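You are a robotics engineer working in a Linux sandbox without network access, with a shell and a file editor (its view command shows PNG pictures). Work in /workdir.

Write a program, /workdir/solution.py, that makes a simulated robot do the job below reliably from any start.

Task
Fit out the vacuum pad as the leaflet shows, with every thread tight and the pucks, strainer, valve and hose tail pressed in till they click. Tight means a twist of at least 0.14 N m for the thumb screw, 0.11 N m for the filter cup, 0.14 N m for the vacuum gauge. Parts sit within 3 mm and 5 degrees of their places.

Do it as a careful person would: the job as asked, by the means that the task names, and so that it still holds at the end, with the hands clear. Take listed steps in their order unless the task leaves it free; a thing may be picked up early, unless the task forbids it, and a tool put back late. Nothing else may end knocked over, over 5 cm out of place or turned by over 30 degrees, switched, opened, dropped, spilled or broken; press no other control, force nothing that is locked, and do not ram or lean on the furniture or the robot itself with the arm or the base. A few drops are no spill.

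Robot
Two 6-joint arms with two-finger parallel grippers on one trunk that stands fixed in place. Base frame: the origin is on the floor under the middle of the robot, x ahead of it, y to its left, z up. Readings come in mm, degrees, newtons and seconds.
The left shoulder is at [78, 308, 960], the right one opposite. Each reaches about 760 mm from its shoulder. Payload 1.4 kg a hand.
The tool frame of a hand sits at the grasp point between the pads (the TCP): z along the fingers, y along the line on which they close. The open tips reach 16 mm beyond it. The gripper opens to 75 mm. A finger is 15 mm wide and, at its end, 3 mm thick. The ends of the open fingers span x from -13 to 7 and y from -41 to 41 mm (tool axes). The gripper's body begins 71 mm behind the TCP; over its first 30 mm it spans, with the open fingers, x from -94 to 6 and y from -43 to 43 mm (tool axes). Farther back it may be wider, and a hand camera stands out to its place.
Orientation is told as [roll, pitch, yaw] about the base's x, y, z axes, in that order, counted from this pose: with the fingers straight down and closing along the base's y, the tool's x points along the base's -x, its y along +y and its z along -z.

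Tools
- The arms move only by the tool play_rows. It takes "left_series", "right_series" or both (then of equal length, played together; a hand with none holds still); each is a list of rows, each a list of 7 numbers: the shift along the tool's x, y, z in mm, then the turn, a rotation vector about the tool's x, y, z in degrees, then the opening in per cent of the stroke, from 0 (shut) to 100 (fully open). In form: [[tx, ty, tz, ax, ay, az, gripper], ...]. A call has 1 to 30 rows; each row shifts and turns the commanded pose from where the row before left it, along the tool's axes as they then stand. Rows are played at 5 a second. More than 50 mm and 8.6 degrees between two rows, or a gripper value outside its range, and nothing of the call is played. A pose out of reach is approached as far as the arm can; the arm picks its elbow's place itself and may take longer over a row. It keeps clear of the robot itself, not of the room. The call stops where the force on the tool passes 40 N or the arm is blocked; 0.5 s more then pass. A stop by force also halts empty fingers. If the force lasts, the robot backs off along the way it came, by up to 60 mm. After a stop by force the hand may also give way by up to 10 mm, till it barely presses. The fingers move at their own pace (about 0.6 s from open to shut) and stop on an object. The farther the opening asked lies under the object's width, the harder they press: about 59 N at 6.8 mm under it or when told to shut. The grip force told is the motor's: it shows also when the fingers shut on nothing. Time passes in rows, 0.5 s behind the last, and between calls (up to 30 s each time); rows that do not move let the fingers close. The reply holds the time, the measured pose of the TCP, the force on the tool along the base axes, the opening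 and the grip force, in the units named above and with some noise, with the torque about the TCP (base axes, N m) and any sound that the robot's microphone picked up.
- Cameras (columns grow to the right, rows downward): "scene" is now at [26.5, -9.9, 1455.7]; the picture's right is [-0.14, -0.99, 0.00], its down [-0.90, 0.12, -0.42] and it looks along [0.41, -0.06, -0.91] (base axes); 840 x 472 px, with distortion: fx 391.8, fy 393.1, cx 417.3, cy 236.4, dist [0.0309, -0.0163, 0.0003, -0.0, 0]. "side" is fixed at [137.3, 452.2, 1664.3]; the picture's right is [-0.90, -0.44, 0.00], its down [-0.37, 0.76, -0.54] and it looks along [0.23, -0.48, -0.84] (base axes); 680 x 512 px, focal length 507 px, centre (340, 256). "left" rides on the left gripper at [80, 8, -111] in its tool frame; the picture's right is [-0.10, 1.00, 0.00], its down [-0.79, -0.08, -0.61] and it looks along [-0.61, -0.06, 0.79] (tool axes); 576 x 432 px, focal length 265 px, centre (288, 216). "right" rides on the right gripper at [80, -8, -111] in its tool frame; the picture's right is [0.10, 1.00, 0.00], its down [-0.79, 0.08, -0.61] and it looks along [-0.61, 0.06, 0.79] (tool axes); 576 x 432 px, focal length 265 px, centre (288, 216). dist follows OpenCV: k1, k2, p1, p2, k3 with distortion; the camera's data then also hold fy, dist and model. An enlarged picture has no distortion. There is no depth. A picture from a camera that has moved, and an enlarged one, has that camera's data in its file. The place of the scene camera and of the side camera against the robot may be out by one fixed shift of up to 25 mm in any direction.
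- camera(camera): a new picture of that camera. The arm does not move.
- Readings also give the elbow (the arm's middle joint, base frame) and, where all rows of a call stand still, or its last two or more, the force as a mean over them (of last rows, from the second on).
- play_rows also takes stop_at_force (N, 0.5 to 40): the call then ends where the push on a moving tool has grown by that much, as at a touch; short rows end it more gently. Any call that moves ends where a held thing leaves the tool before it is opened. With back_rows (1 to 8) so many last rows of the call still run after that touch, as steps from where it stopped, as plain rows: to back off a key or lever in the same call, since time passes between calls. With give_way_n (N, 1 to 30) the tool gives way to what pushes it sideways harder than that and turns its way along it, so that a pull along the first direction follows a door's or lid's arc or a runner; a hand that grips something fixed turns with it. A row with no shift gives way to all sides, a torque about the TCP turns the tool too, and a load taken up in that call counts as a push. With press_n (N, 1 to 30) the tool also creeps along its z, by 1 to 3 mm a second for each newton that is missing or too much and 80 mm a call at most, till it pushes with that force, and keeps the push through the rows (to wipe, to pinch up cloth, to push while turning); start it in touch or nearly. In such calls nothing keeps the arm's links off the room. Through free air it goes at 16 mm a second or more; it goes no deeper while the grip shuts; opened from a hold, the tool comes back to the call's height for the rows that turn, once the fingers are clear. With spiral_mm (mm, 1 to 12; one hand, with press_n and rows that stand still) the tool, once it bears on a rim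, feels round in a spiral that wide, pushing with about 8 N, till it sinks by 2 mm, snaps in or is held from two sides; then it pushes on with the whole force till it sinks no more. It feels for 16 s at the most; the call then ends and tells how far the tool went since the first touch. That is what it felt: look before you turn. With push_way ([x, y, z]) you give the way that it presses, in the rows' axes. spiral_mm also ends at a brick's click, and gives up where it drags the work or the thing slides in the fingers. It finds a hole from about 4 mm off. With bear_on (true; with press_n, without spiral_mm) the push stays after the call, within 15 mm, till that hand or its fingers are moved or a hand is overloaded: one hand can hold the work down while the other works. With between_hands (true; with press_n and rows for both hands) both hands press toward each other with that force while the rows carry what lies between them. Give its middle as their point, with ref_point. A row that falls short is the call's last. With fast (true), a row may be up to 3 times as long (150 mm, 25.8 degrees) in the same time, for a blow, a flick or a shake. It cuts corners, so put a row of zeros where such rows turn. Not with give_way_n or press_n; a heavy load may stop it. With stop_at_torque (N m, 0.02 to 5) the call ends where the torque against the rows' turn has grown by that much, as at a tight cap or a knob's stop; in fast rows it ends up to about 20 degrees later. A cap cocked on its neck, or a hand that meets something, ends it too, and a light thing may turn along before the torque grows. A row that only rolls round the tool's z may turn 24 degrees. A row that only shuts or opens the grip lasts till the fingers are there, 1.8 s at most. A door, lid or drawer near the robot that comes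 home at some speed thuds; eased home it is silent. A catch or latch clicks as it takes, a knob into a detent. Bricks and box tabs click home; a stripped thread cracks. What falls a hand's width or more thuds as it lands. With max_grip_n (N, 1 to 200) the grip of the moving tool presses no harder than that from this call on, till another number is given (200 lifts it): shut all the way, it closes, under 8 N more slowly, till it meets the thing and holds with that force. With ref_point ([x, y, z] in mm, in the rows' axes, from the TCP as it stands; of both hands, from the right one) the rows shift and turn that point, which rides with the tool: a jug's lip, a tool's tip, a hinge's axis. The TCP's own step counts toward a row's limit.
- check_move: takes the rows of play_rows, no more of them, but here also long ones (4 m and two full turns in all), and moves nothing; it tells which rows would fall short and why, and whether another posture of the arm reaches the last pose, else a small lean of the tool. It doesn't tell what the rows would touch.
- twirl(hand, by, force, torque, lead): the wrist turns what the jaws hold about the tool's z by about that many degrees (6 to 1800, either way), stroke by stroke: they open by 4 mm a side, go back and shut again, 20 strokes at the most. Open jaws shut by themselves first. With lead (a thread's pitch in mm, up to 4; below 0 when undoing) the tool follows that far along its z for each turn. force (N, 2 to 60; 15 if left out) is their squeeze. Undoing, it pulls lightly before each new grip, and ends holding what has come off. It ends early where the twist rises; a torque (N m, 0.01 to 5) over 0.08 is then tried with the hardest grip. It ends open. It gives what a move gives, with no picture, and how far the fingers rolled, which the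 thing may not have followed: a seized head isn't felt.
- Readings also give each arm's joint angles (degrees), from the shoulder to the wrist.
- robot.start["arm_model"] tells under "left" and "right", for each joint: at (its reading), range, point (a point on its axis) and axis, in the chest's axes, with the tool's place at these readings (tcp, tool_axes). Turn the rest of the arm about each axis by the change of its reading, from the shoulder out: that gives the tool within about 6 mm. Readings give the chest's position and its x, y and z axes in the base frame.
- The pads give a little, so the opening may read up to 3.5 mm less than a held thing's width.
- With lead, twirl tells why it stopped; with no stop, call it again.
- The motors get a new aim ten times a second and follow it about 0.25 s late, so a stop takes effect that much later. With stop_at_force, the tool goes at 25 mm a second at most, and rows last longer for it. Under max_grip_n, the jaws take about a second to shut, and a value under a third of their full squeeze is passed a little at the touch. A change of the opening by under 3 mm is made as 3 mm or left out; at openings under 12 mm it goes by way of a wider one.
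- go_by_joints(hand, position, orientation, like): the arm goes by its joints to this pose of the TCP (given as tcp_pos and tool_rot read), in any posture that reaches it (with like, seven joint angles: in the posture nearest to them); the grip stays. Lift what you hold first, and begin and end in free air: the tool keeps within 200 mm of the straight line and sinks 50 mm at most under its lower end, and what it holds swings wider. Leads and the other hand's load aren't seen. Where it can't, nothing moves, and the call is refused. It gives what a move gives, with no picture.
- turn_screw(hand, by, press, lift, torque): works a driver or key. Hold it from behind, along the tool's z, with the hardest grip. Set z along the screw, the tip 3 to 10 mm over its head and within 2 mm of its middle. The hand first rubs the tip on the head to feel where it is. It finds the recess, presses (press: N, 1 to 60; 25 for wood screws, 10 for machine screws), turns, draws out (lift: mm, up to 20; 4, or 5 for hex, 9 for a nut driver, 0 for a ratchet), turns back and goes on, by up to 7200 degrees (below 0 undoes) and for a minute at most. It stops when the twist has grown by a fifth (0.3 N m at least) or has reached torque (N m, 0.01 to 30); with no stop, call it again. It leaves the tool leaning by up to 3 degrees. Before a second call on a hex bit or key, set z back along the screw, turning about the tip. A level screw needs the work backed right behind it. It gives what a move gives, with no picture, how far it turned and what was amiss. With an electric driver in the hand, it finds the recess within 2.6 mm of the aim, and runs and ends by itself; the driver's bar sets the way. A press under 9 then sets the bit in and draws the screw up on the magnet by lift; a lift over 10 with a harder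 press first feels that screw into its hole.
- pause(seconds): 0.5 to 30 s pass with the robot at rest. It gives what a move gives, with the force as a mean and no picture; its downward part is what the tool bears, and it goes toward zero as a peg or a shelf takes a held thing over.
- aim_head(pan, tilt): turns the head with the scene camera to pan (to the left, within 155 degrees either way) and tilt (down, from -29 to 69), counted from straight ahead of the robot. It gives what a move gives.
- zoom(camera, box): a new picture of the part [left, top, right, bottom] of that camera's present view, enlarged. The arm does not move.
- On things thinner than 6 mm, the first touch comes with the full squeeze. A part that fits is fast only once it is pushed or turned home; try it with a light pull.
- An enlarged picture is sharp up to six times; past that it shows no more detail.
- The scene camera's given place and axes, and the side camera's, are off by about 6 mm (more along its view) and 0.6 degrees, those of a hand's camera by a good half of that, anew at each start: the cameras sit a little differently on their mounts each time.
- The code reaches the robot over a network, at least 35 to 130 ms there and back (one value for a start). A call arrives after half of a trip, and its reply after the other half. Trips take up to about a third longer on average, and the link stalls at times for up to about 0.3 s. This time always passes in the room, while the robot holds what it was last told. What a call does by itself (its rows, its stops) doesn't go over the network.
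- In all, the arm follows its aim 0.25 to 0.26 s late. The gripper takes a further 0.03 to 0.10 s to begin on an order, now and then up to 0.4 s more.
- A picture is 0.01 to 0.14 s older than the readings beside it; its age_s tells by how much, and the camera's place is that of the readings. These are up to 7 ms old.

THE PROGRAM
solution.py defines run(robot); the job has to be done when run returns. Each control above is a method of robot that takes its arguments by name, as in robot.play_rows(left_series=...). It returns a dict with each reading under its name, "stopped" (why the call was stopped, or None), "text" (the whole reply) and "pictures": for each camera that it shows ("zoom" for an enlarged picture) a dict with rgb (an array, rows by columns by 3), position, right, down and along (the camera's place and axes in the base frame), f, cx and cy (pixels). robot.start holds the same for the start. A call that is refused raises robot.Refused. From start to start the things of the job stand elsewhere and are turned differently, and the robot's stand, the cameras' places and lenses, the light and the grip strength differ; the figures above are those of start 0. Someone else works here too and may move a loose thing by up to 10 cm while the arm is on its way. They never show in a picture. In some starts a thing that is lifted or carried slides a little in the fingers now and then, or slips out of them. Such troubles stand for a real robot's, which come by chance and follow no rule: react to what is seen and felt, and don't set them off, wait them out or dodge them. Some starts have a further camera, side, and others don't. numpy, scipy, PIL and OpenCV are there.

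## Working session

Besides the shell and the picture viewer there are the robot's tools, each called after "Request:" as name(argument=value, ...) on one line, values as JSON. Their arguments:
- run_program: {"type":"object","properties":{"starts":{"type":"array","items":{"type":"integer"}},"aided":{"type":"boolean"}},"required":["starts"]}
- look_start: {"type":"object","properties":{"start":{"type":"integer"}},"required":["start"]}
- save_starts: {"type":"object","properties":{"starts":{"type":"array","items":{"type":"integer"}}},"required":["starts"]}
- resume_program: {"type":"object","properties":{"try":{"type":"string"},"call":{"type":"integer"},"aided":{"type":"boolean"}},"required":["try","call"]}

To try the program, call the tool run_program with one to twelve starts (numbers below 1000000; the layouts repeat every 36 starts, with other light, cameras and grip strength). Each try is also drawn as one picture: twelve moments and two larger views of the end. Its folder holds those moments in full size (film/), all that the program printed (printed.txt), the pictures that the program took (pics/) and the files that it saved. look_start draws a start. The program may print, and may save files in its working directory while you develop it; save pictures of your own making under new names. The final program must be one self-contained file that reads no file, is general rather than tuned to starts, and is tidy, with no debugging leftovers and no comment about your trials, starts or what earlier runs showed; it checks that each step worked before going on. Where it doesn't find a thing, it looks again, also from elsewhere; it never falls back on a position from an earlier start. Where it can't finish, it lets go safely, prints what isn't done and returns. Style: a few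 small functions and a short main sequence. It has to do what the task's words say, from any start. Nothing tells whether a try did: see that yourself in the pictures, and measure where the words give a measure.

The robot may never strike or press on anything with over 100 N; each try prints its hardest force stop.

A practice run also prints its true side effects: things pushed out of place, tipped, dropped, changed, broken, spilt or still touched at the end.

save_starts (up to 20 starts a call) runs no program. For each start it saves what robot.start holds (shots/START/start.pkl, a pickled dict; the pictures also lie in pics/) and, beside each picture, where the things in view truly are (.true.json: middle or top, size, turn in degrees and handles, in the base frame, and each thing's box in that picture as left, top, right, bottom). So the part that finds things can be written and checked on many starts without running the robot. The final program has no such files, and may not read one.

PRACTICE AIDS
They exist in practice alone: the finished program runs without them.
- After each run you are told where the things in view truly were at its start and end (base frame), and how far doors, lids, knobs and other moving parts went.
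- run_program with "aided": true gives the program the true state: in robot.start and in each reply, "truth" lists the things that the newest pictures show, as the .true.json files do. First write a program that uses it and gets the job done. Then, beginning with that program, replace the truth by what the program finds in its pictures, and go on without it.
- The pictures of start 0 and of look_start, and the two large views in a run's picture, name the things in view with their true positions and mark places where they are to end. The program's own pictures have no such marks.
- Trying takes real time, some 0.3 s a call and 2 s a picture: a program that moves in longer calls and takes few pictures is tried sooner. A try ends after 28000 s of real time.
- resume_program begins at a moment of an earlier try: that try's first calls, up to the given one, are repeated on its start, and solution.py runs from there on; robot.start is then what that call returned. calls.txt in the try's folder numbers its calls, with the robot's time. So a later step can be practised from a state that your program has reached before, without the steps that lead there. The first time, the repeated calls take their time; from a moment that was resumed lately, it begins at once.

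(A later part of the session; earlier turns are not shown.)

View /workdir/pics/parts0.png

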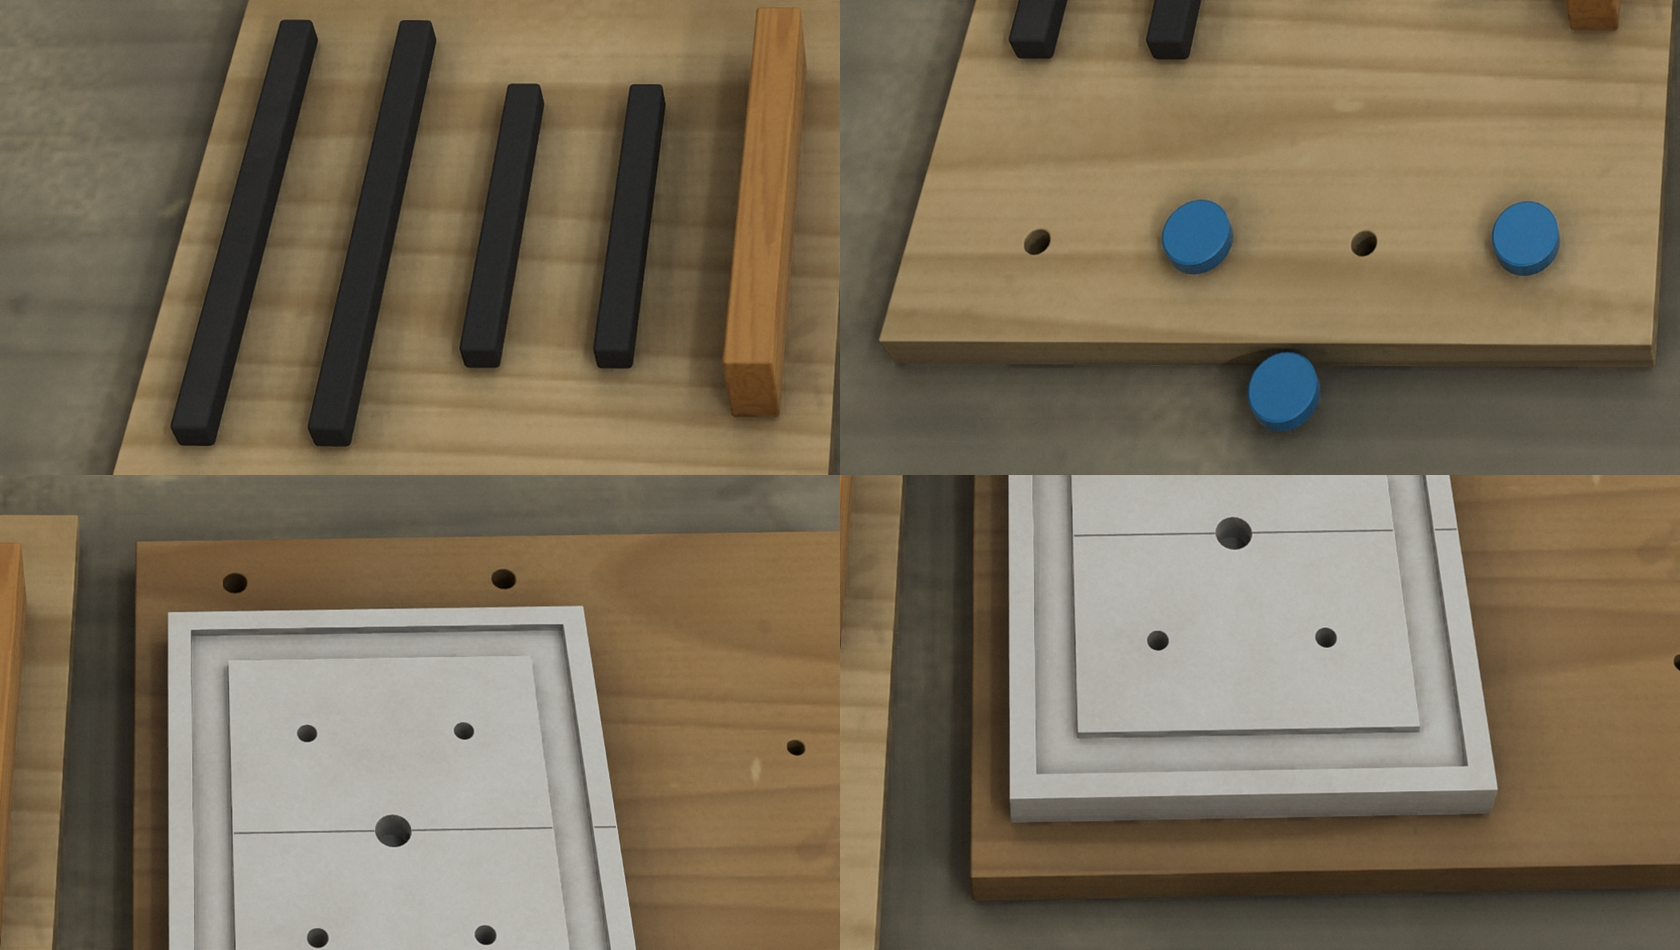

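View /workdir/pics/parts1.png

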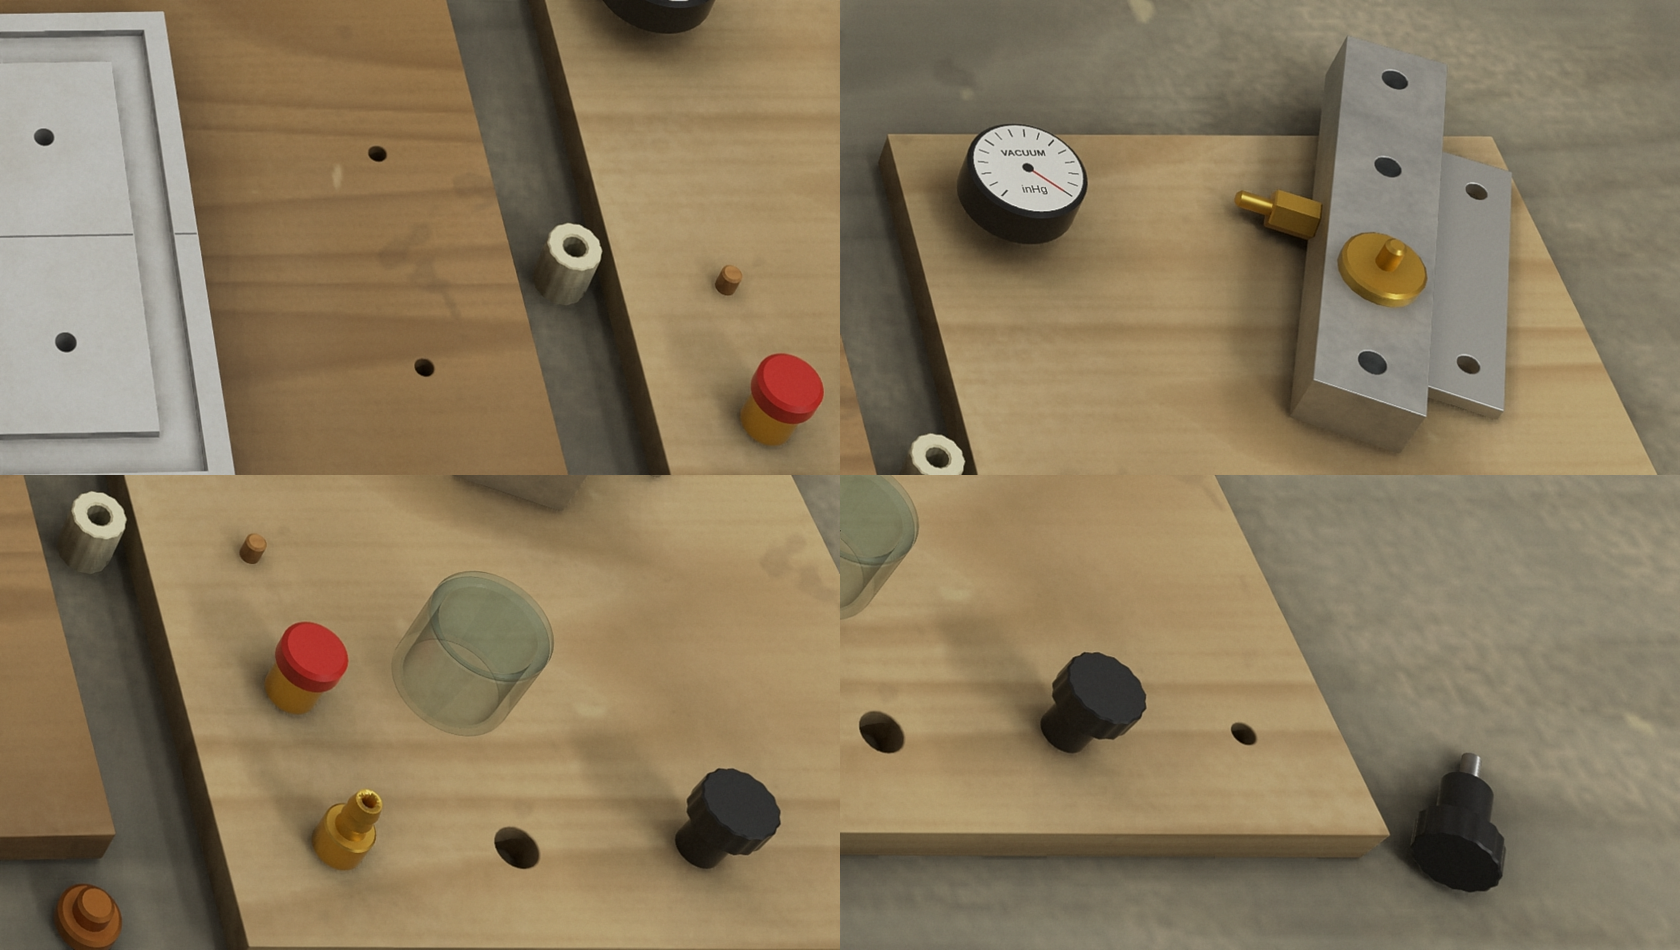

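```bash
cd /workdir; cat > lst.py <<'E'
import json,glob,sys,pickle
for s in sorted(int(x.split('/')[1]) for x in glob.glob('shots/*')):
    things={}
    for f in glob.glob(f'shots/{s}/pics/*.true.json'):
        for t in json.load(open(f))['things']:
            things[(t['name'],tuple(t['centre']))]=t
    st=pickle.load(open(f'shots/{s}/start.pkl','rb'))
    print('==',s,list(st['pictures']),st['chest position'],st['left_tcp_pos'],st['right_tcp_pos'],st['head pan, tilt'])
    for k in sorted(things):
        t=things[k]; print('  ',t['name'],t['centre'],t['yaw'],t['tilt'],t['foot_top_z'], t['size'] if s==0 or t['name'] in ('vacuum gauge','hose tail') or 'valve' in t['name'] else '', {k:v for k,v in t.items() if k not in ('name','centre','yaw','tilt','foot_top_z','size','box')} or '')
E
python3 lst.py; ls shots/1/pics
```

```text
== 0 ['scene', 'right', 'left', 'side'] [0.1, -0.0, 960.0] [285.4, 425.4, 963.5] [234.0, -492.9, 987.5] [-7.8, 65.3]
   bronze strainer [353.0, -214.0, 748.0] -6.0 180 [740.0, 756.0] [19.0, 19.0, 16.0] 
   filter cartridge [479.0, -241.0, 752.0] -74.0 0 [740.0, 764.0] [18.0, 18.0, 24.0] 
   filter cup [423.0, -342.0, 778.0] 87.0 0 [758.0, 798.0] [36.0, 36.0, 40.0] 
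   long seal strip [510.0, 236.0, 764.0] -90.0 0 [758.0, 771.0] [12.0, 162.0, 13.0] 
   long seal strip [510.0, 280.0, 764.0] -90.0 0 [758.0, 771.0] [12.0, 162.0, 13.0] 
   manifold block [566.0, -417.0, 778.0] -113.0 0 [758.0, 799.0] [94.0, 164.0, 41.0] 
   short seal strip [510.0, 148.0, 764.0] -90.0 0 [758.0, 771.0] [12.0, 106.0, 13.0] 
   short seal strip [510.0, 192.0, 764.0] -90.0 0 [758.0, 771.0] [12.0, 106.0, 13.0] 
   support puck [328.0, 183.0, 748.0] 171.0 0 [740.0, 757.0] [20.0, 20.0, 17.0] 
   support puck [349.0, 369.0, 748.0] 54.0 0 [740.0, 757.0] [20.0, 20.0, 17.0] 
   support puck [370.0, 115.0, 757.0] -90.0 0 [749.0, 766.0] [20.0, 20.0, 17.0] 
   support puck [370.0, 215.0, 757.0] -90.0 0 [749.0, 766.0] [20.0, 20.0, 17.0] 
   thumb screw [351.0, -518.0, 748.0] -82.0 78 [730.0, 766.0] [22.0, 22.0, 46.0] 
   thumb screw [370.0, -400.0, 767.0] -90.0 0 [744.0, 790.0] [22.0, 22.0, 46.0] 
   vacuum pad [489.0, -85.0, 758.0] -89.0 0 [740.0, 777.0] [270.0, 240.0, 37.0] 
   wooden fence [510.0, 100.0, 770.0] 0.0 0 [746.0, 794.0] [140.0, 16.0, 48.0] 
== 1 ['scene', 'right', 'left', 'side'] [-0.1, 0.1, 960.0] [309.8, 248.3, 1014.4] [291.2, -423.0, 964.8] [22.6, 67.1]
   bronze strainer [420.0, -145.0, 758.0] -90.0 0 [750.0, 766.0]  
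   filter cartridge [453.0, -142.0, 770.0] 97.0 0 [758.0, 782.0]  
   filter cup [542.0, -112.0, 778.0] 75.0 0 [758.0, 798.0]  
   long seal strip [560.0, 436.0, 764.0] -90.0 0 [758.0, 771.0]  
   long seal strip [560.0, 480.0, 764.0] -90.0 0 [758.0, 771.0]  
   manifold block [560.0, -211.0, 778.0] -90.0 0 [758.0, 799.0]  
   short seal strip [428.0, 266.0, 746.0] 92.0 0 [740.0, 753.0]  
   short seal strip [503.0, 408.0, 764.0] -94.0 0 [758.0, 771.0]  
   support puck [353.0, 455.0, 748.0] 41.0 180 [740.0, 757.0]  
   support puck [397.0, 529.0, 748.0] -126.0 0 [740.0, 757.0]  
   support puck [420.0, 465.0, 757.0] -179.0 0 [749.0, 766.0]  
   support puck [569.0, 533.0, 748.0] 101.0 180 [740.0, 757.0]  
   thumb screw [420.0, -200.0, 767.0] -90.0 0 [744.0, 790.0]  
   thumb screw [505.0, -321.0, 748.0] -82.0 78 [730.0, 766.0]  
   vacuum pad [530.0, 110.0, 758.0] -90.0 0 [740.0, 777.0]  
   wooden fence [560.0, 300.0, 770.0] 0.0 0 [746.0, 794.0]  
== 2 ['scene', 'right', 'left', 'side'] [0.1, -0.1, 960.1] [259.0, 93.9, 1021.8] [286.6, -171.5, 1027.3] [0.1, 59.6]
   bronze strainer [370.0, -295.0, 758.0] -90.0 0 [750.0, 766.0]  
   filter cartridge [479.0, -223.0, 770.0] 38.0 0 [758.0, 782.0]  
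   filter cup [522.0, -240.0, 778.0] -90.0 0 [758.0, 798.0]  
   long seal strip [493.0, 285.0, 764.0] 93.0 0 [758.0, 771.0]  
   long seal strip [501.0, 367.0, 757.0] 104.0 34 [740.0, 775.0]  
   manifold block [501.0, -380.0, 778.0] -180.0 0 [758.0, 799.0]  
   short seal strip [427.0, 195.0, 764.0] -1.0 0 [758.0, 771.0]  
   short seal strip [510.0, 198.0, 764.0] -90.0 0 [758.0, 771.0]  
   support puck [328.0, 168.0, 748.0] -97.0 0 [740.0, 757.0]  
   support puck [370.0, 165.0, 757.0] -90.0 0 [749.0, 766.0]  
   support puck [383.0, 358.0, 757.0] 120.0 4 [748.0, 767.0]  
   support puck [389.0, 417.0, 748.0] -27.0 0 [740.0, 757.0]  
   thumb screw [370.0, -350.0, 767.0] -90.0 0 [744.0, 790.0]  
   thumb screw [397.0, -480.0, 748.0] -106.0 78 [730.0, 766.0]  
   vacuum pad [471.0, -39.0, 758.0] -87.0 0 [740.0, 777.0]  
   wooden fence [296.0, 325.0, 764.0] 83.0 0 [740.0, 788.0]  
== 3 ['scene', 'right', 'left', 'side'] [-0.0, 0.0, 959.9] [264.9, 458.4, 993.6] [258.8, -463.7, 1012.8] [-4.4, 58.6]
   bronze strainer [420.0, -295.0, 758.0] -90.0 0 [750.0, 766.0]  
   filter cartridge [410.0, -192.0, 749.0] 0.0 90 [736.0, 761.0]  
   filter cup [538.0, -213.0, 778.0] 31.0 0 [758.0, 798.0]  
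   long seal strip [525.0, 346.0, 764.0] 77.0 0 [758.0, 771.0]  
   long seal strip [560.0, 286.0, 764.0] -90.0 0 [758.0, 771.0]  
   manifold block [628.0, -371.0, 778.0] 178.0 0 [758.0, 799.0]  
   short seal strip [407.0, 143.0, 764.0] -114.0 0 [758.0, 771.0]  
   short seal strip [560.0, 198.0, 764.0] -90.0 0 [758.0, 771.0]  
   support puck [348.0, 323.0, 748.0] -120.0 180 [740.0, 757.0]  
   support puck [378.0, 260.0, 748.0] -24.0 0 [740.0, 757.0]  
   support puck [420.0, 215.0, 757.0] -90.0 0 [749.0, 766.0]  
   support puck [444.0, 398.0, 748.0] 166.0 0 [740.0, 757.0]  
   thumb screw [420.0, -350.0, 767.0] -90.0 0 [744.0, 790.0]  
   thumb screw [483.0, -472.0, 748.0] -58.0 78 [730.0, 766.0]  
   vacuum pad [530.0, -40.0, 758.0] -90.0 0 [740.0, 777.0]  
   wooden fence [560.0, 150.0, 770.0] 0.0 0 [746.0, 794.0]  
== 4 ['scene', 'right', 'left', 'side'] [0.2, -0.0, 960.1] [319.5, 94.2, 967.7] [348.8, -188.1, 966.9] [-4.4, 61.7]
   bronze strainer [320.0, -345.0, 758.0] -90.0 0 [750.0, 766.0]  
   filter cartridge [356.0, -343.0, 770.0] -14.0 0 [758.0, 782.0]  
   filter cup [448.0, -327.0, 778.0] 145.0 0 [758.0, 798.0]  
   long seal strip [430.0, 240.0, 764.0] 93.0 0 [758.0, 771.0]  
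   long seal strip [460.0, 280.0, 764.0] -90.0 0 [758.0, 771.0]  
   manifold block [481.0, -510.0, 774.0] 3.0 10 [740.0, 809.0]  
   short seal strip [276.0, 302.0, 760.0] -130.0 18 [740.0, 780.0]  
   short seal strip [473.0, 169.0, 764.0] 59.0 0 [758.0, 771.0]  
   support puck [279.0, 82.0, 748.0] -51.0 0 [740.0, 757.0]  
   support puck [320.0, 115.0, 757.0] -90.0 0 [749.0, 766.0]  
   support puck [351.0, 365.0, 748.0] 92.0 0 [740.0, 757.0]  
   support puck [392.0, 320.0, 747.0] 7.0 51 [732.0, 761.0]  
   thumb screw [320.0, -400.0, 767.0] -90.0 0 [744.0, 790.0]  
   thumb screw [371.0, -507.0, 748.0] -179.0 78 [730.0, 766.0]  
   vacuum pad [430.0, -90.0, 758.0] -90.0 0 [740.0, 777.0]  
   wooden fence [460.0, 100.0, 770.0] 0.0 0 [746.0, 794.0]  
== 5 ['scene', 'right', 'left', 'side'] [-0.1, 0.1, 960.1] [327.1, 224.9, 966.6] [277.8, -441.7, 965.0] [12.1, 51.5]
   bronze strainer [320.0, -245.0, 758.0] -90.0 0 [750.0, 766.0]  
   filter cartridge [447.0, -249.0, 770.0] 173.0 0 [758.0, 782.0]  
   filter cup [466.0, -163.0, 778.0] -81.0 0 [758.0, 798.0]  
   long seal strip [460.0, 336.0, 764.0] -90.0 0 [758.0, 771.0]  
   long seal strip [460.0, 380.0, 764.0] -90.0 0 [758.0, 771.0]  
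   manifold block [532.0, -321.0, 778.0] -169.0 0 [758.0, 799.0]  
   short seal strip [460.0, 248.0, 764.0] -90.0 0 [758.0, 771.0]  
   short seal strip [460.0, 292.0, 764.0] -90.0 0 [758.0, 771.0]  
   support puck [270.0, 206.0, 748.0] 148.0 0 [740.0, 757.0]  
   support puck [300.0, 462.0, 748.0] -35.0 0 [740.0, 757.0]  
   support puck [320.0, 215.0, 757.0] -90.0 0 [749.0, 766.0]  
   support puck [366.0, 456.0, 748.0] -148.0 0 [740.0, 757.0]  
   thumb screw [294.0, -446.0, 748.0] -73.0 78 [730.0, 766.0]  
   thumb screw [320.0, -300.0, 767.0] -90.0 0 [744.0, 790.0]  
   vacuum pad [430.0, 10.0, 758.0] -90.0 0 [740.0, 777.0]  
   wooden fence [460.0, 200.0, 770.0] 0.0 0 [746.0, 794.0]  
== 6 ['scene', 'right', 'left', 'side'] [-0.1, 0.0, 960.2] [275.9, 439.6, 962.3] [332.1, -211.8, 990.1] [-9.7, 60.0]
   bronze strainer [414.0, -340.0, 758.0] -89.0 0 [750.0, 766.0]  
   filter cartridge [500.0, -237.0, 749.0] 2.0 90 [738.0, 760.0]  
   filter cup [566.0, -283.0, 778.0] -89.0 0 [758.0, 798.0]  
   long seal strip [560.0, 236.0, 764.0] -90.0 0 [758.0, 771.0]  
   long seal strip [574.0, 140.0, 764.0] 84.0 0 [758.0, 771.0]  
   manifold block [592.0, -422.0, 778.0] 98.0 0 [758.0, 799.0]  
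   short seal strip [383.0, 326.0, 746.0] -60.0 90 [740.0, 752.0]  
   short seal strip [560.0, 192.0, 764.0] -90.0 0 [758.0, 771.0]  
   support puck [377.0, 185.0, 748.0] 21.0 0 [740.0, 757.0]  
   support puck [420.0, 165.0, 757.0] -90.0 0 [749.0, 766.0]  
   support puck [420.0, 215.0, 757.0] -90.0 0 [749.0, 766.0]  
   support puck [482.0, 354.0, 748.0] -149.0 0 [740.0, 757.0]  
   thumb screw [415.0, -395.0, 767.0] -89.0 0 [744.0, 790.0]  
   thumb screw [428.0, -526.0, 748.0] 67.0 78 [730.0, 766.0]  
   vacuum pad [521.0, -84.0, 758.0] -89.0 0 [740.0, 777.0]  
   wooden fence [560.0, 100.0, 770.0] 0.0 0 [746.0, 794.0]  
== 7 ['scene', 'right', 'left', 'side'] [0.0, 0.1, 960.0] [322.3, 84.9, 967.9] [308.7, -244.6, 1027.8] [-14.1, 62.3]
   bronze strainer [320.0, -345.0, 758.0] -90.0 0 [750.0, 766.0]  
   filter cartridge [378.0, -333.0, 770.0] -167.0 0 [758.0, 782.0]  
   filter cup [459.0, -325.0, 778.0] 38.0 0 [758.0, 798.0]  
   long seal strip [278.0, 178.0, 746.0] -178.0 0 [740.0, 753.0]  
   long seal strip [454.0, 299.0, 764.0] -105.0 0 [758.0, 771.0]  
   manifold block [460.0, -411.0, 778.0] -90.0 0 [758.0, 799.0]  
   short seal strip [460.0, 148.0, 764.0] -90.0 0 [758.0, 771.0]  
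   short seal strip [460.0, 192.0, 764.0] -90.0 0 [758.0, 771.0]  
   support puck [294.0, 353.0, 748.0] 150.0 0 [740.0, 757.0]  
   support puck [320.0, 115.0, 757.0] -90.0 0 [749.0, 766.0]  
   support puck [320.0, 165.0, 757.0] -90.0 0 [749.0, 766.0]  
   support puck [339.0, 339.0, 748.0] -33.0 180 [740.0, 757.0]  
   thumb screw [274.0, -450.0, 748.0] -133.0 78 [730.0, 766.0]  
   thumb screw [464.0, -502.0, 748.0] -51.0 78 [730.0, 766.0]  
   vacuum pad [461.0, -81.0, 758.0] -92.0 0 [740.0, 777.0]  
   wooden fence [460.0, 100.0, 770.0] 0.0 0 [746.0, 794.0]  
== 8 ['scene', 'right', 'left', 'side'] [0.0, 0.0, 960.0] [312.7, 115.9, 967.1] [300.7, -142.8, 1007.8] [-4.6, 58.8]
   bronze strainer [320.0, -345.0, 758.0] -90.0 0 [750.0, 766.0]  
   filter cartridge [382.0, -326.0, 770.0] -160.0 0 [758.0, 782.0]  
   filter cup [428.0, -261.0, 778.0] 77.0 0 [758.0, 798.0]  
   long seal strip [429.0, 278.0, 764.0] -91.0 0 [758.0, 771.0]  
   long seal strip [460.0, 236.0, 764.0] -90.0 0 [758.0, 771.0]  
   manifold block [509.0, -434.0, 778.0] -122.0 0 [758.0, 799.0]  
   short seal strip [460.0, 148.0, 764.0] -90.0 0 [758.0, 771.0]  
   short seal strip [460.0, 192.0, 764.0] -90.0 0 [758.0, 771.0]  
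   support puck [253.0, 189.0, 748.0] 16.0 180 [740.0, 757.0]  
   support puck [276.0, 77.0, 750.0] 90.0 90 [736.0, 764.0]  
   support puck [351.0, 319.0, 748.0] -167.0 0 [740.0, 757.0]  
   support puck [398.0, 368.0, 748.0] -178.0 0 [740.0, 757.0]  
   thumb screw [320.0, -455.0, 767.0] -90.0 0 [744.0, 790.0]  
   thumb screw [320.0, -400.0, 767.0] -90.0 0 [744.0, 790.0]  
   vacuum pad [430.0, -90.0, 758.0] -90.0 0 [740.0, 777.0]  
   wooden fence [460.0, 100.0, 770.0] 0.0 0 [746.0, 794.0]  
== 9 ['scene', 'right', 'left', 'side'] [0.0, 0.1, 960.1] [251.3, 104.4, 1020.8] [309.9, -119.8, 966.8] [-2.3, 60.8]
   bronze strainer [270.0, -295.0, 758.0] -90.0 0 [750.0, 766.0]  
   filter cartridge [321.0, -208.0, 770.0] -96.0 0 [758.0, 782.0]  
   filter cup [207.0, -214.0, 758.0] 57.0 90 [734.0, 782.0]  
   long seal strip [410.0, 286.0, 764.0] -90.0 0 [758.0, 771.0]  
   long seal strip [410.0, 330.0, 764.0] -90.0 0 [758.0, 771.0]  
   manifold block [411.0, -441.0, 778.0] 19.0 12 [738.0, 817.0]  
   short seal strip [260.0, 250.0, 764.0] -110.0 0 [758.0, 771.0]  
   short seal strip [410.0, 198.0, 764.0] -90.0 0 [758.0, 771.0]  
   support puck [233.0, 350.0, 747.0] 32.0 51 [731.0, 763.0]  
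   support puck [251.0, 121.0, 757.0] -77.0 4 [748.0, 767.0]  
   support puck [270.0, 165.0, 757.0] -90.0 0 [749.0, 766.0]  
   support puck [311.0, 399.0, 748.0] -18.0 0 [740.0, 757.0]  
   thumb screw [256.0, -481.0, 748.0] -94.0 77 [732.0, 764.0]  
   thumb screw [270.0, -350.0, 767.0] -90.0 0 [744.0, 790.0]  
   vacuum pad [380.0, -40.0, 758.0] -90.0 0 [740.0, 777.0]  
   wooden fence [410.0, 150.0, 770.0] 0.0 0 [746.0, 794.0]  
== 10 ['scene', 'right', 'left', 'side'] [0.1, -0.1, 959.9] [313.3, 112.1, 968.4] [247.0, -479.8, 966.7] [-14.1, 57.6]
   bronze strainer [421.0, -216.0, 748.0] -49.0 180 [740.0, 756.0]  
   filter cartridge [573.0, -343.0, 770.0] -116.0 0 [758.0, 782.0]  
   filter cup [557.0, -292.0, 778.0] 10.0 0 [758.0, 798.0]  
   long seal strip [540.0, 318.0, 746.0] 88.0 0 [740.0, 753.0]  
   long seal strip [560.0, 280.0, 764.0] -90.0 0 [758.0, 771.0]  
   manifold block [581.0, -496.0, 776.0] 57.0 16 [733.0, 819.0]  
   short seal strip [560.0, 148.0, 764.0] -90.0 0 [758.0, 771.0]  
   short seal strip [560.0, 192.0, 764.0] -90.0 0 [758.0, 771.0]  
   support puck [354.0, 87.0, 748.0] 156.0 180 [740.0, 757.0]  
   support puck [379.0, 195.0, 750.0] 109.0 90 [738.0, 762.0]  
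   support puck [416.0, 351.0, 748.0] -141.0 0 [740.0, 757.0]  
   support puck [498.0, 355.0, 748.0] 132.0 0 [740.0, 757.0]  
   thumb screw [418.0, -508.0, 748.0] -175.0 78 [730.0, 766.0]  
   thumb screw [420.0, -400.0, 767.0] -90.0 0 [744.0, 790.0]  
   vacuum pad [553.0, -81.0, 758.0] 176.0 0 [740.0, 777.0]  
   wooden fence [560.0, 100.0, 770.0] 0.0 0 [746.0, 794.0]  
== 11 ['scene', 'right', 'left', 'side'] [-0.1, 0.0, 959.9] [248.1, 476.1, 1020.7] [275.1, -445.5, 999.6] [0.7, 51.6]
   bronze strainer [370.0, -245.0, 758.0] -90.0 0 [750.0, 766.0]  
   filter cartridge [435.0, -251.0, 770.0] 63.0 0 [758.0, 782.0]  
   filter cup [522.0, -190.0, 778.0] -90.0 0 [758.0, 798.0]  
   long seal strip [510.0, 336.0, 764.0] -90.0 0 [758.0, 771.0]  
   long seal strip [510.0, 380.0, 764.0] -90.0 0 [758.0, 771.0]  
   manifold block [568.0, -330.0, 778.0] -156.0 0 [758.0, 799.0]  
   short seal strip [510.0, 248.0, 764.0] -90.0 0 [758.0, 771.0]  
   short seal strip [510.0, 292.0, 764.0] -90.0 0 [758.0, 771.0]  
   support puck [313.0, 373.0, 748.0] 84.0 180 [740.0, 757.0]  
   support puck [370.0, 265.0, 757.0] -90.0 0 [749.0, 766.0]  
   support puck [376.0, 448.0, 748.0] 168.0 0 [740.0, 757.0]  
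   support puck [406.0, 167.0, 747.0] 173.0 51 [732.0, 761.0]  
   thumb screw [325.0, -366.0, 748.0] -128.0 78 [730.0, 766.0]  
   thumb screw [370.0, -300.0, 767.0] -90.0 0 [744.0, 790.0]  
   vacuum pad [485.0, -3.0, 758.0] -90.0 0 [740.0, 777.0]  
   wooden fence [510.0, 200.0, 770.0] 0.0 0 [746.0, 794.0]  
000_left.json
000_left.png
000_left.true.json
000_right.json
000_right.png
000_right.true.json
000_scene.json
000_scene.png
000_scene.true.json
000_side.json
000_side.png
000_side.true.json
```

```bash
cd /workdir; python3 -c "
from PIL import Image
for k in range(2):
    im=Image.new('RGB',(1680,472*3))
    for j in range(6):
        im.paste(Image.open('shots/%d/pics/000_scene.png'%(k*6+j)),(840*(j%2),472*(j//2)))
    im.save('pics/starts%d.png'%k)
"
```

```text
(no output)
```

View /workdir/pics/starts0.png

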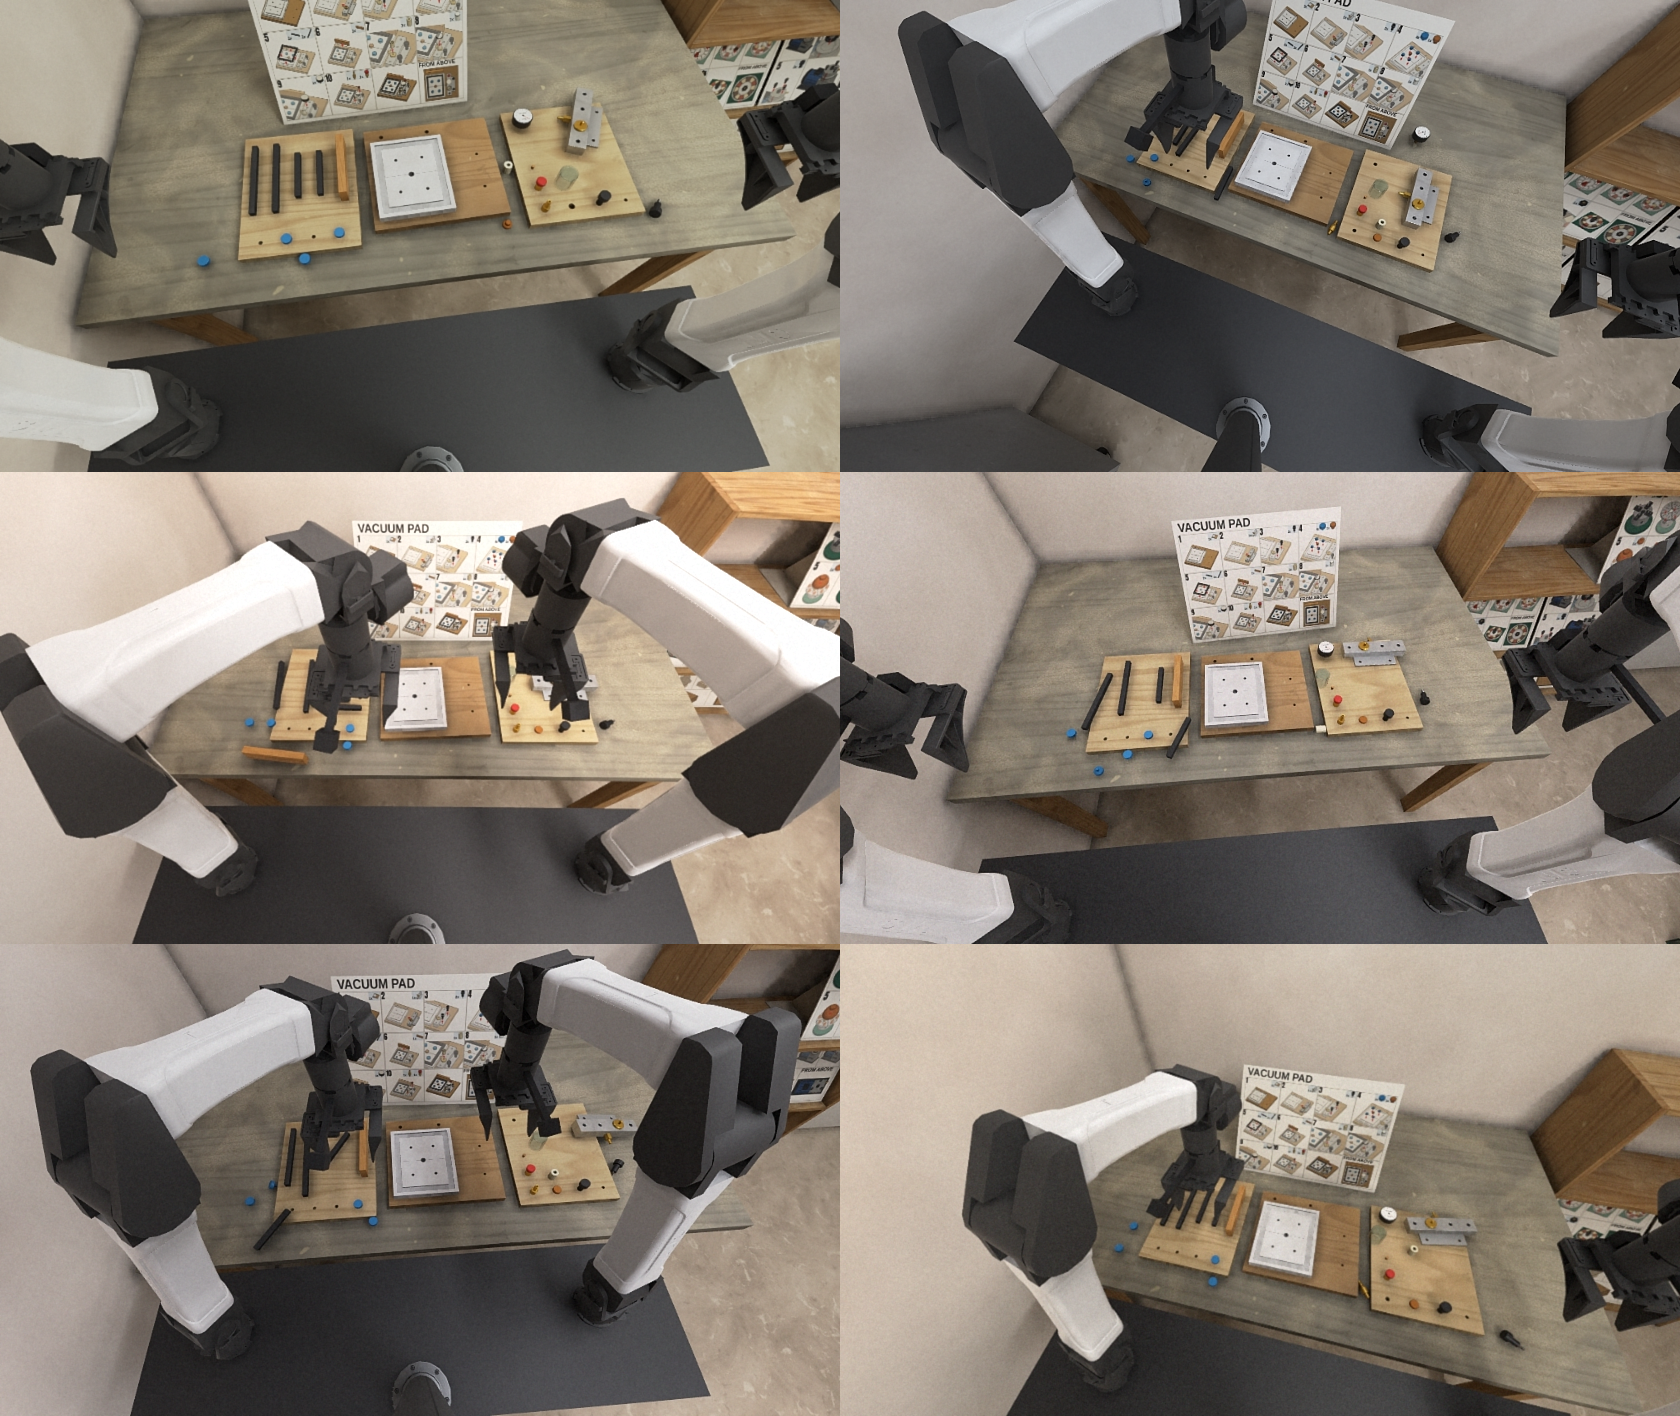

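View /workdir/pics/starts1.png

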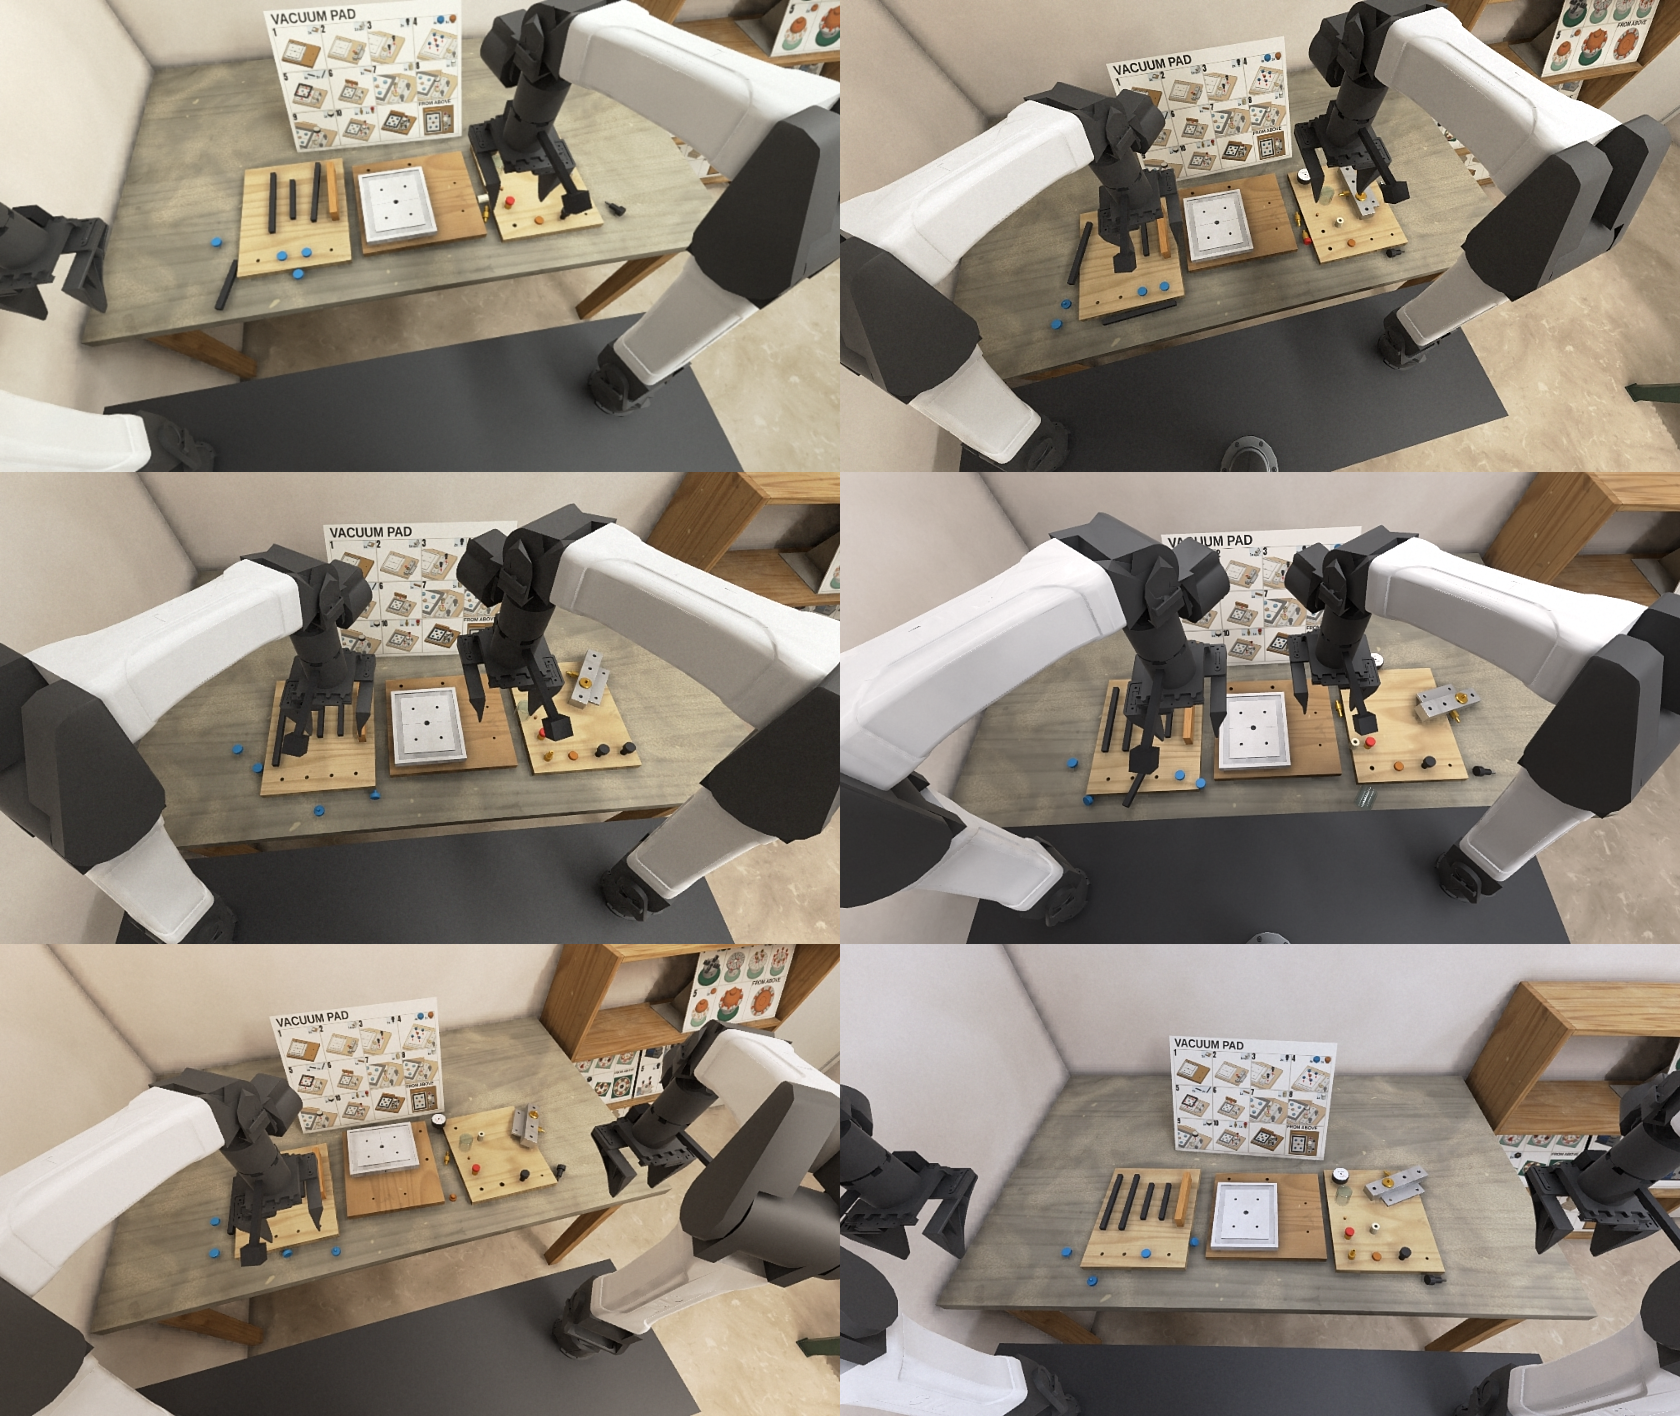

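```bash
cd /workdir; cat > solution.py <<'E'
import numpy as np, json, os, time, pickle, sys
from scipy.spatial.transform import Rotation as Rot
def run(robot):
    print(os.getcwd(), os.cpu_count(), os.listdir('.'), os.path.exists('/workdir/lst.py'), [m for m in dir(robot) if not m.startswith('_')])
    def T(name,**k):
        t=time.time()
        try: r=getattr(robot,name)(**k)
        except robot.Refused as e:
            print(name,'refused',e); return None
        print('##',name,round(time.time()-t,2),list(r.get('pictures',{})), r['stopped'], r.get('time'), r.get('left_tcp_pos'), r.get('left_tool_rot'), r.get('left_ft_force'), r.get('left_joint angles'))
        return r
    r=T('go_by_joints',hand='left',position=[400,60,880],orientation=[0,0,0]); print(r['text']); print(r.keys())
    r=T('camera',camera='left'); print(r['text']); print(r.keys())
    r=T('zoom',camera='left',box=[192,144,384,288])
    r=T('play_rows',left_series=[[0,0,0,0,0,0,100]]); print(r['text'])
    for k in range(4): r=T('play_rows',left_series=[[0,1,0,0,0,0,100]])
    for k in range(4): r=T('play_rows',left_series=[[0,-1,0,0,0,0,100]])
    for k in range(4): r=T('play_rows',left_series=[[1,0,0,0,0,0,100]])
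    for k in range(4): r=T('play_rows',left_series=[[0,0,-1,0,0,0,100]])
    r=T('pause',seconds=2)
    r=T('play_rows',left_series=[[0,20,0,0,0,0,100]]*3)
    r=T('pause',seconds=2)
    r=T('play_rows',left_series=[[0,-20,0,0,0,0,0]]*3)
    r=T('camera',camera='left')
    r=T('zoom',camera='left',box=[192,144,384,288])
    r=T('check_move',left_series=[[-300,0,0,0,0,0,0]]); print(r['text'])
    r=T('twirl',hand='left',by=100,lead=1); print(r['text'])
    t=time.process_time(); a=np.random.rand(1000,1000); a@a; print(time.process_time()-t)
    t=time.process_time(); s=sum(i*i for i in range(3000000)); print(time.process_time()-t)
E
python3 -c "
import time,numpy as np
t=time.process_time(); a=np.random.rand(1000,1000); a@a; print(time.process_time()-t)
t=time.process_time(); s=sum(i*i for i in range(3000000)); print(time.process_time()-t)"; which gcc cc g++ clang; pip list 2>/dev/null
```

```text
0.08655460000000001
0.21107903999999994which: no gcc in (/usr/local/sbin:/usr/local/bin:/usr/sbin:/usr/bin:/sbin:/bin)
which: no cc in (/usr/local/sbin:/usr/local/bin:/usr/sbin:/usr/bin:/sbin:/bin)
which: no g++ in (/usr/local/sbin:/usr/local/bin:/usr/sbin:/usr/bin:/sbin:/bin)
which: no clang in (/usr/local/sbin:/usr/local/bin:/usr/sbin:/usr/bin:/sbin:/bin)
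```

Request:
run_program(starts=[8], aided=true)

```text
start 8: the program ran to its end; ended at 25 s after 28 calls; force stops 0; side effects: none; picture: runs/004_start8/film.png
truly, at the start (base frame, mm): vacuum pad middle [430.0, -90.0, 758.0], turned -90.0 degrees; long seal strip middle [429.0, 278.0, 764.0], turned -91.0 degrees; long seal strip middle [460.0, 236.0, 764.0], turned -90.0 degrees; short seal strip middle [460.0, 192.0, 764.0], turned -90.0 degrees; short seal strip middle [460.0, 148.0, 764.0], turned -90.0 degrees; wooden fence middle [460.0, 100.0, 770.0], turned 0.0 degrees; manifold block middle [509.0, -434.0, 778.0], turned -122.0 degrees; filter cartridge middle [382.0, -326.0, 770.0], turned -160.0 degrees; thumb screw middle [320.0, -400.0, 767.0], turned -90.0 degrees; thumb screw middle [320.0, -455.0, 767.0], turned -90.0 degrees; bronze strainer middle [320.0, -345.0, 758.0], turned -90.0 degrees; support puck middle [351.0, 319.0, 748.0], turned -167.0 degrees; support puck middle [398.0, 368.0, 748.0], turned -178.0 degrees; support puck middle [276.0, 77.0, 750.0], turned 90.0 degrees; support puck middle [253.0, 189.0, 748.0], turned 16.0 degrees; filter cup middle [428.0, -261.0, 778.0], turned 77.0 degrees
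truly, at the end (base frame, mm): vacuum pad middle [430.0, -90.0, 758.0], turned -90.0 degrees; long seal strip middle [429.0, 278.0, 764.0], turned -91.0 degrees; long seal strip middle [460.0, 236.0, 764.0], turned -90.0 degrees; short seal strip middle [460.0, 192.0, 764.0], turned -90.0 degrees; short seal strip middle [460.0, 148.0, 764.0], turned -90.0 degrees; wooden fence middle [460.0, 100.0, 770.0], turned 0.0 degrees; manifold block middle [509.0, -434.0, 778.0], turned -122.0 degrees; filter cartridge middle [382.0, -326.0, 770.0], turned -160.0 degrees; thumb screw middle [320.0, -400.0, 767.0], turned -90.0 degrees; thumb screw middle [320.0, -455.0, 767.0], turned -90.0 degrees; bronze strainer middle [320.0, -345.0, 758.0], turned -90.0 degrees; support puck middle [351.0, 319.0, 748.0], turned -167.0 degrees; support puck middle [398.0, 368.0, 748.0], turned -178.0 degrees; support puck middle [276.0, 77.0, 750.0], turned 90.0 degrees; support puck middle [253.0, 189.0, 748.0], turned 16.0 degrees; filter cup middle [428.0, -261.0, 778.0], turned 77.0 degrees
5 [397.8, 61.1, 882.7] [-0.2, -0.2, 0.0] [1.8, -1.9, 2.0] [32.0, 42.7, 0.0, 68.1, 68.9, 89.9, 32.0]
## play_rows 0.26 [] None 12.3 [397.4, 60.7, 882.8] [-0.2, -0.1, 0.0] [1.0, -0.3, 0.6] [32.1, 42.7, 0.0, 68.1, 69.0, 89.9, 32.1]
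## play_rows 0.25 [] None 13.1 [397.4, 60.8, 882.7] [-0.2, -0.1, 0.0] [0.7, 0.5, -0.1] [32.0, 42.7, 0.0, 68.1, 69.0, 89.9, 32.1]
## play_rows 0.27 [] None 13.9 [397.3, 60.6, 882.7] [-0.2, -0.1, 0.0] [-0.9, -0.2, 0.5] [32.1, 42.7, 0.0, 68.1, 69.0, 89.9, 32.1]
## play_rows 0.26 [] None 14.6 [397.2, 60.4, 883.0] [-0.2, -0.1, 0.0] [-0.8, 0.0, 0.3] [32.1, 42.7, 0.0, 68.1, 69.0, 89.9, 32.1]
## pause 0.74 [] None 17.2 [397.1, 60.4, 882.9] [-0.2, -0.1, 0.0] [0.4, -0.5, 0.3] [32.1, 42.7, 0.0, 68.1, 69.0, 89.9, 32.1]
## play_rows 0.61 [] None 18.4 [394.2, 118.3, 879.5] [0.2, 0.6, 0.3] [2.2, -0.8, 0.2] [25.6, 36.1, 0.0, 80.0, 64.5, 89.9, 26.0]
## pause 0.73 [] None 20.9 [394.1, 118.6, 879.6] [0.2, 0.6, 0.4] [2.0, -1.4, 0.2] [25.6, 36.1, 0.0, 80.0, 64.5, 89.9, 26.0]
## play_rows 0.43 [] None 22.2 [396.3, 61.8, 885.5] [-0.3, -0.2, -0.1] [1.0, 0.0, -0.1] [32.0, 42.0, 0.0, 68.6, 69.1, 89.8, 31.9]
## camera 0.57 ['left'] None None None None None None
## zoom 0.27 ['zoom'] None None None None None None
## check_move 0.09 [] None None None None None None
left hand would fall short: row 1 (row 1: joint 4 at its end (1 is at the shoulder); short by 232.0 mm and 0.0 degrees; no clear posture reaches the last pose from here)
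## twirl 0.66 [] the jaws are shut, and hold nothing 24.5 [396.4, 61.8, 885.3] [-0.3, -0.2, -0.1] [-0.7, 0.3, 0.4] [32.0, 42.1, 0.0, 68.6, 69.0, 89.8, 31.9]
time: 24.5
left_tcp_pos: [396.4, 61.8, 885.3]
left_tool_rot: [-0.3, -0.2, -0.1]
left_ft_force: [-0.7, 0.3, 0.4]
left_mean force: [-0.48, 0.41, 0.15]
left_ft_torque: [-0.03, 0.03, 0.02]
left_grip_width: 0.0
left_grasp_force: 37.0
left_joint angles: [32.0, 42.1, 0.0, 68.6, 69.0, 89.8, 31.9]
left_elbow: [226.8, 196.1, 1156.0]
right_tcp_pos: [300.7, -142.8, 1007.7]
right_tool_rot: [0.4, 0.0, 0.1]
right_ft_force: [-0.3, 0.3, 1.0]
right_mean force: [0.0, -0.21, 0.14]
right_ft_torque: [0.01, 0.02, -0.01]
right_grip_width: 75.0
right_grasp_force: 0.0
right_joint angles: [28.7, 11.7, 0.0, 85.3, 82.8, 89.6, 28.6]
right_elbow: [125.1, -265.0, 1217.8]
chest position: [0.0, 0.0, 960.0]
chest axes: [[1.0, 0.0, 0.0], [0.0, 1.0, 0.0], [0.0, 0.0, 1.0]]
head pan, tilt: [-4.6, 58.8]
fingers rolled: 0.0
strokes: 0
stopped: the jaws are shut, and hold nothing
0.05274661000000003
0.14501385999999994
```

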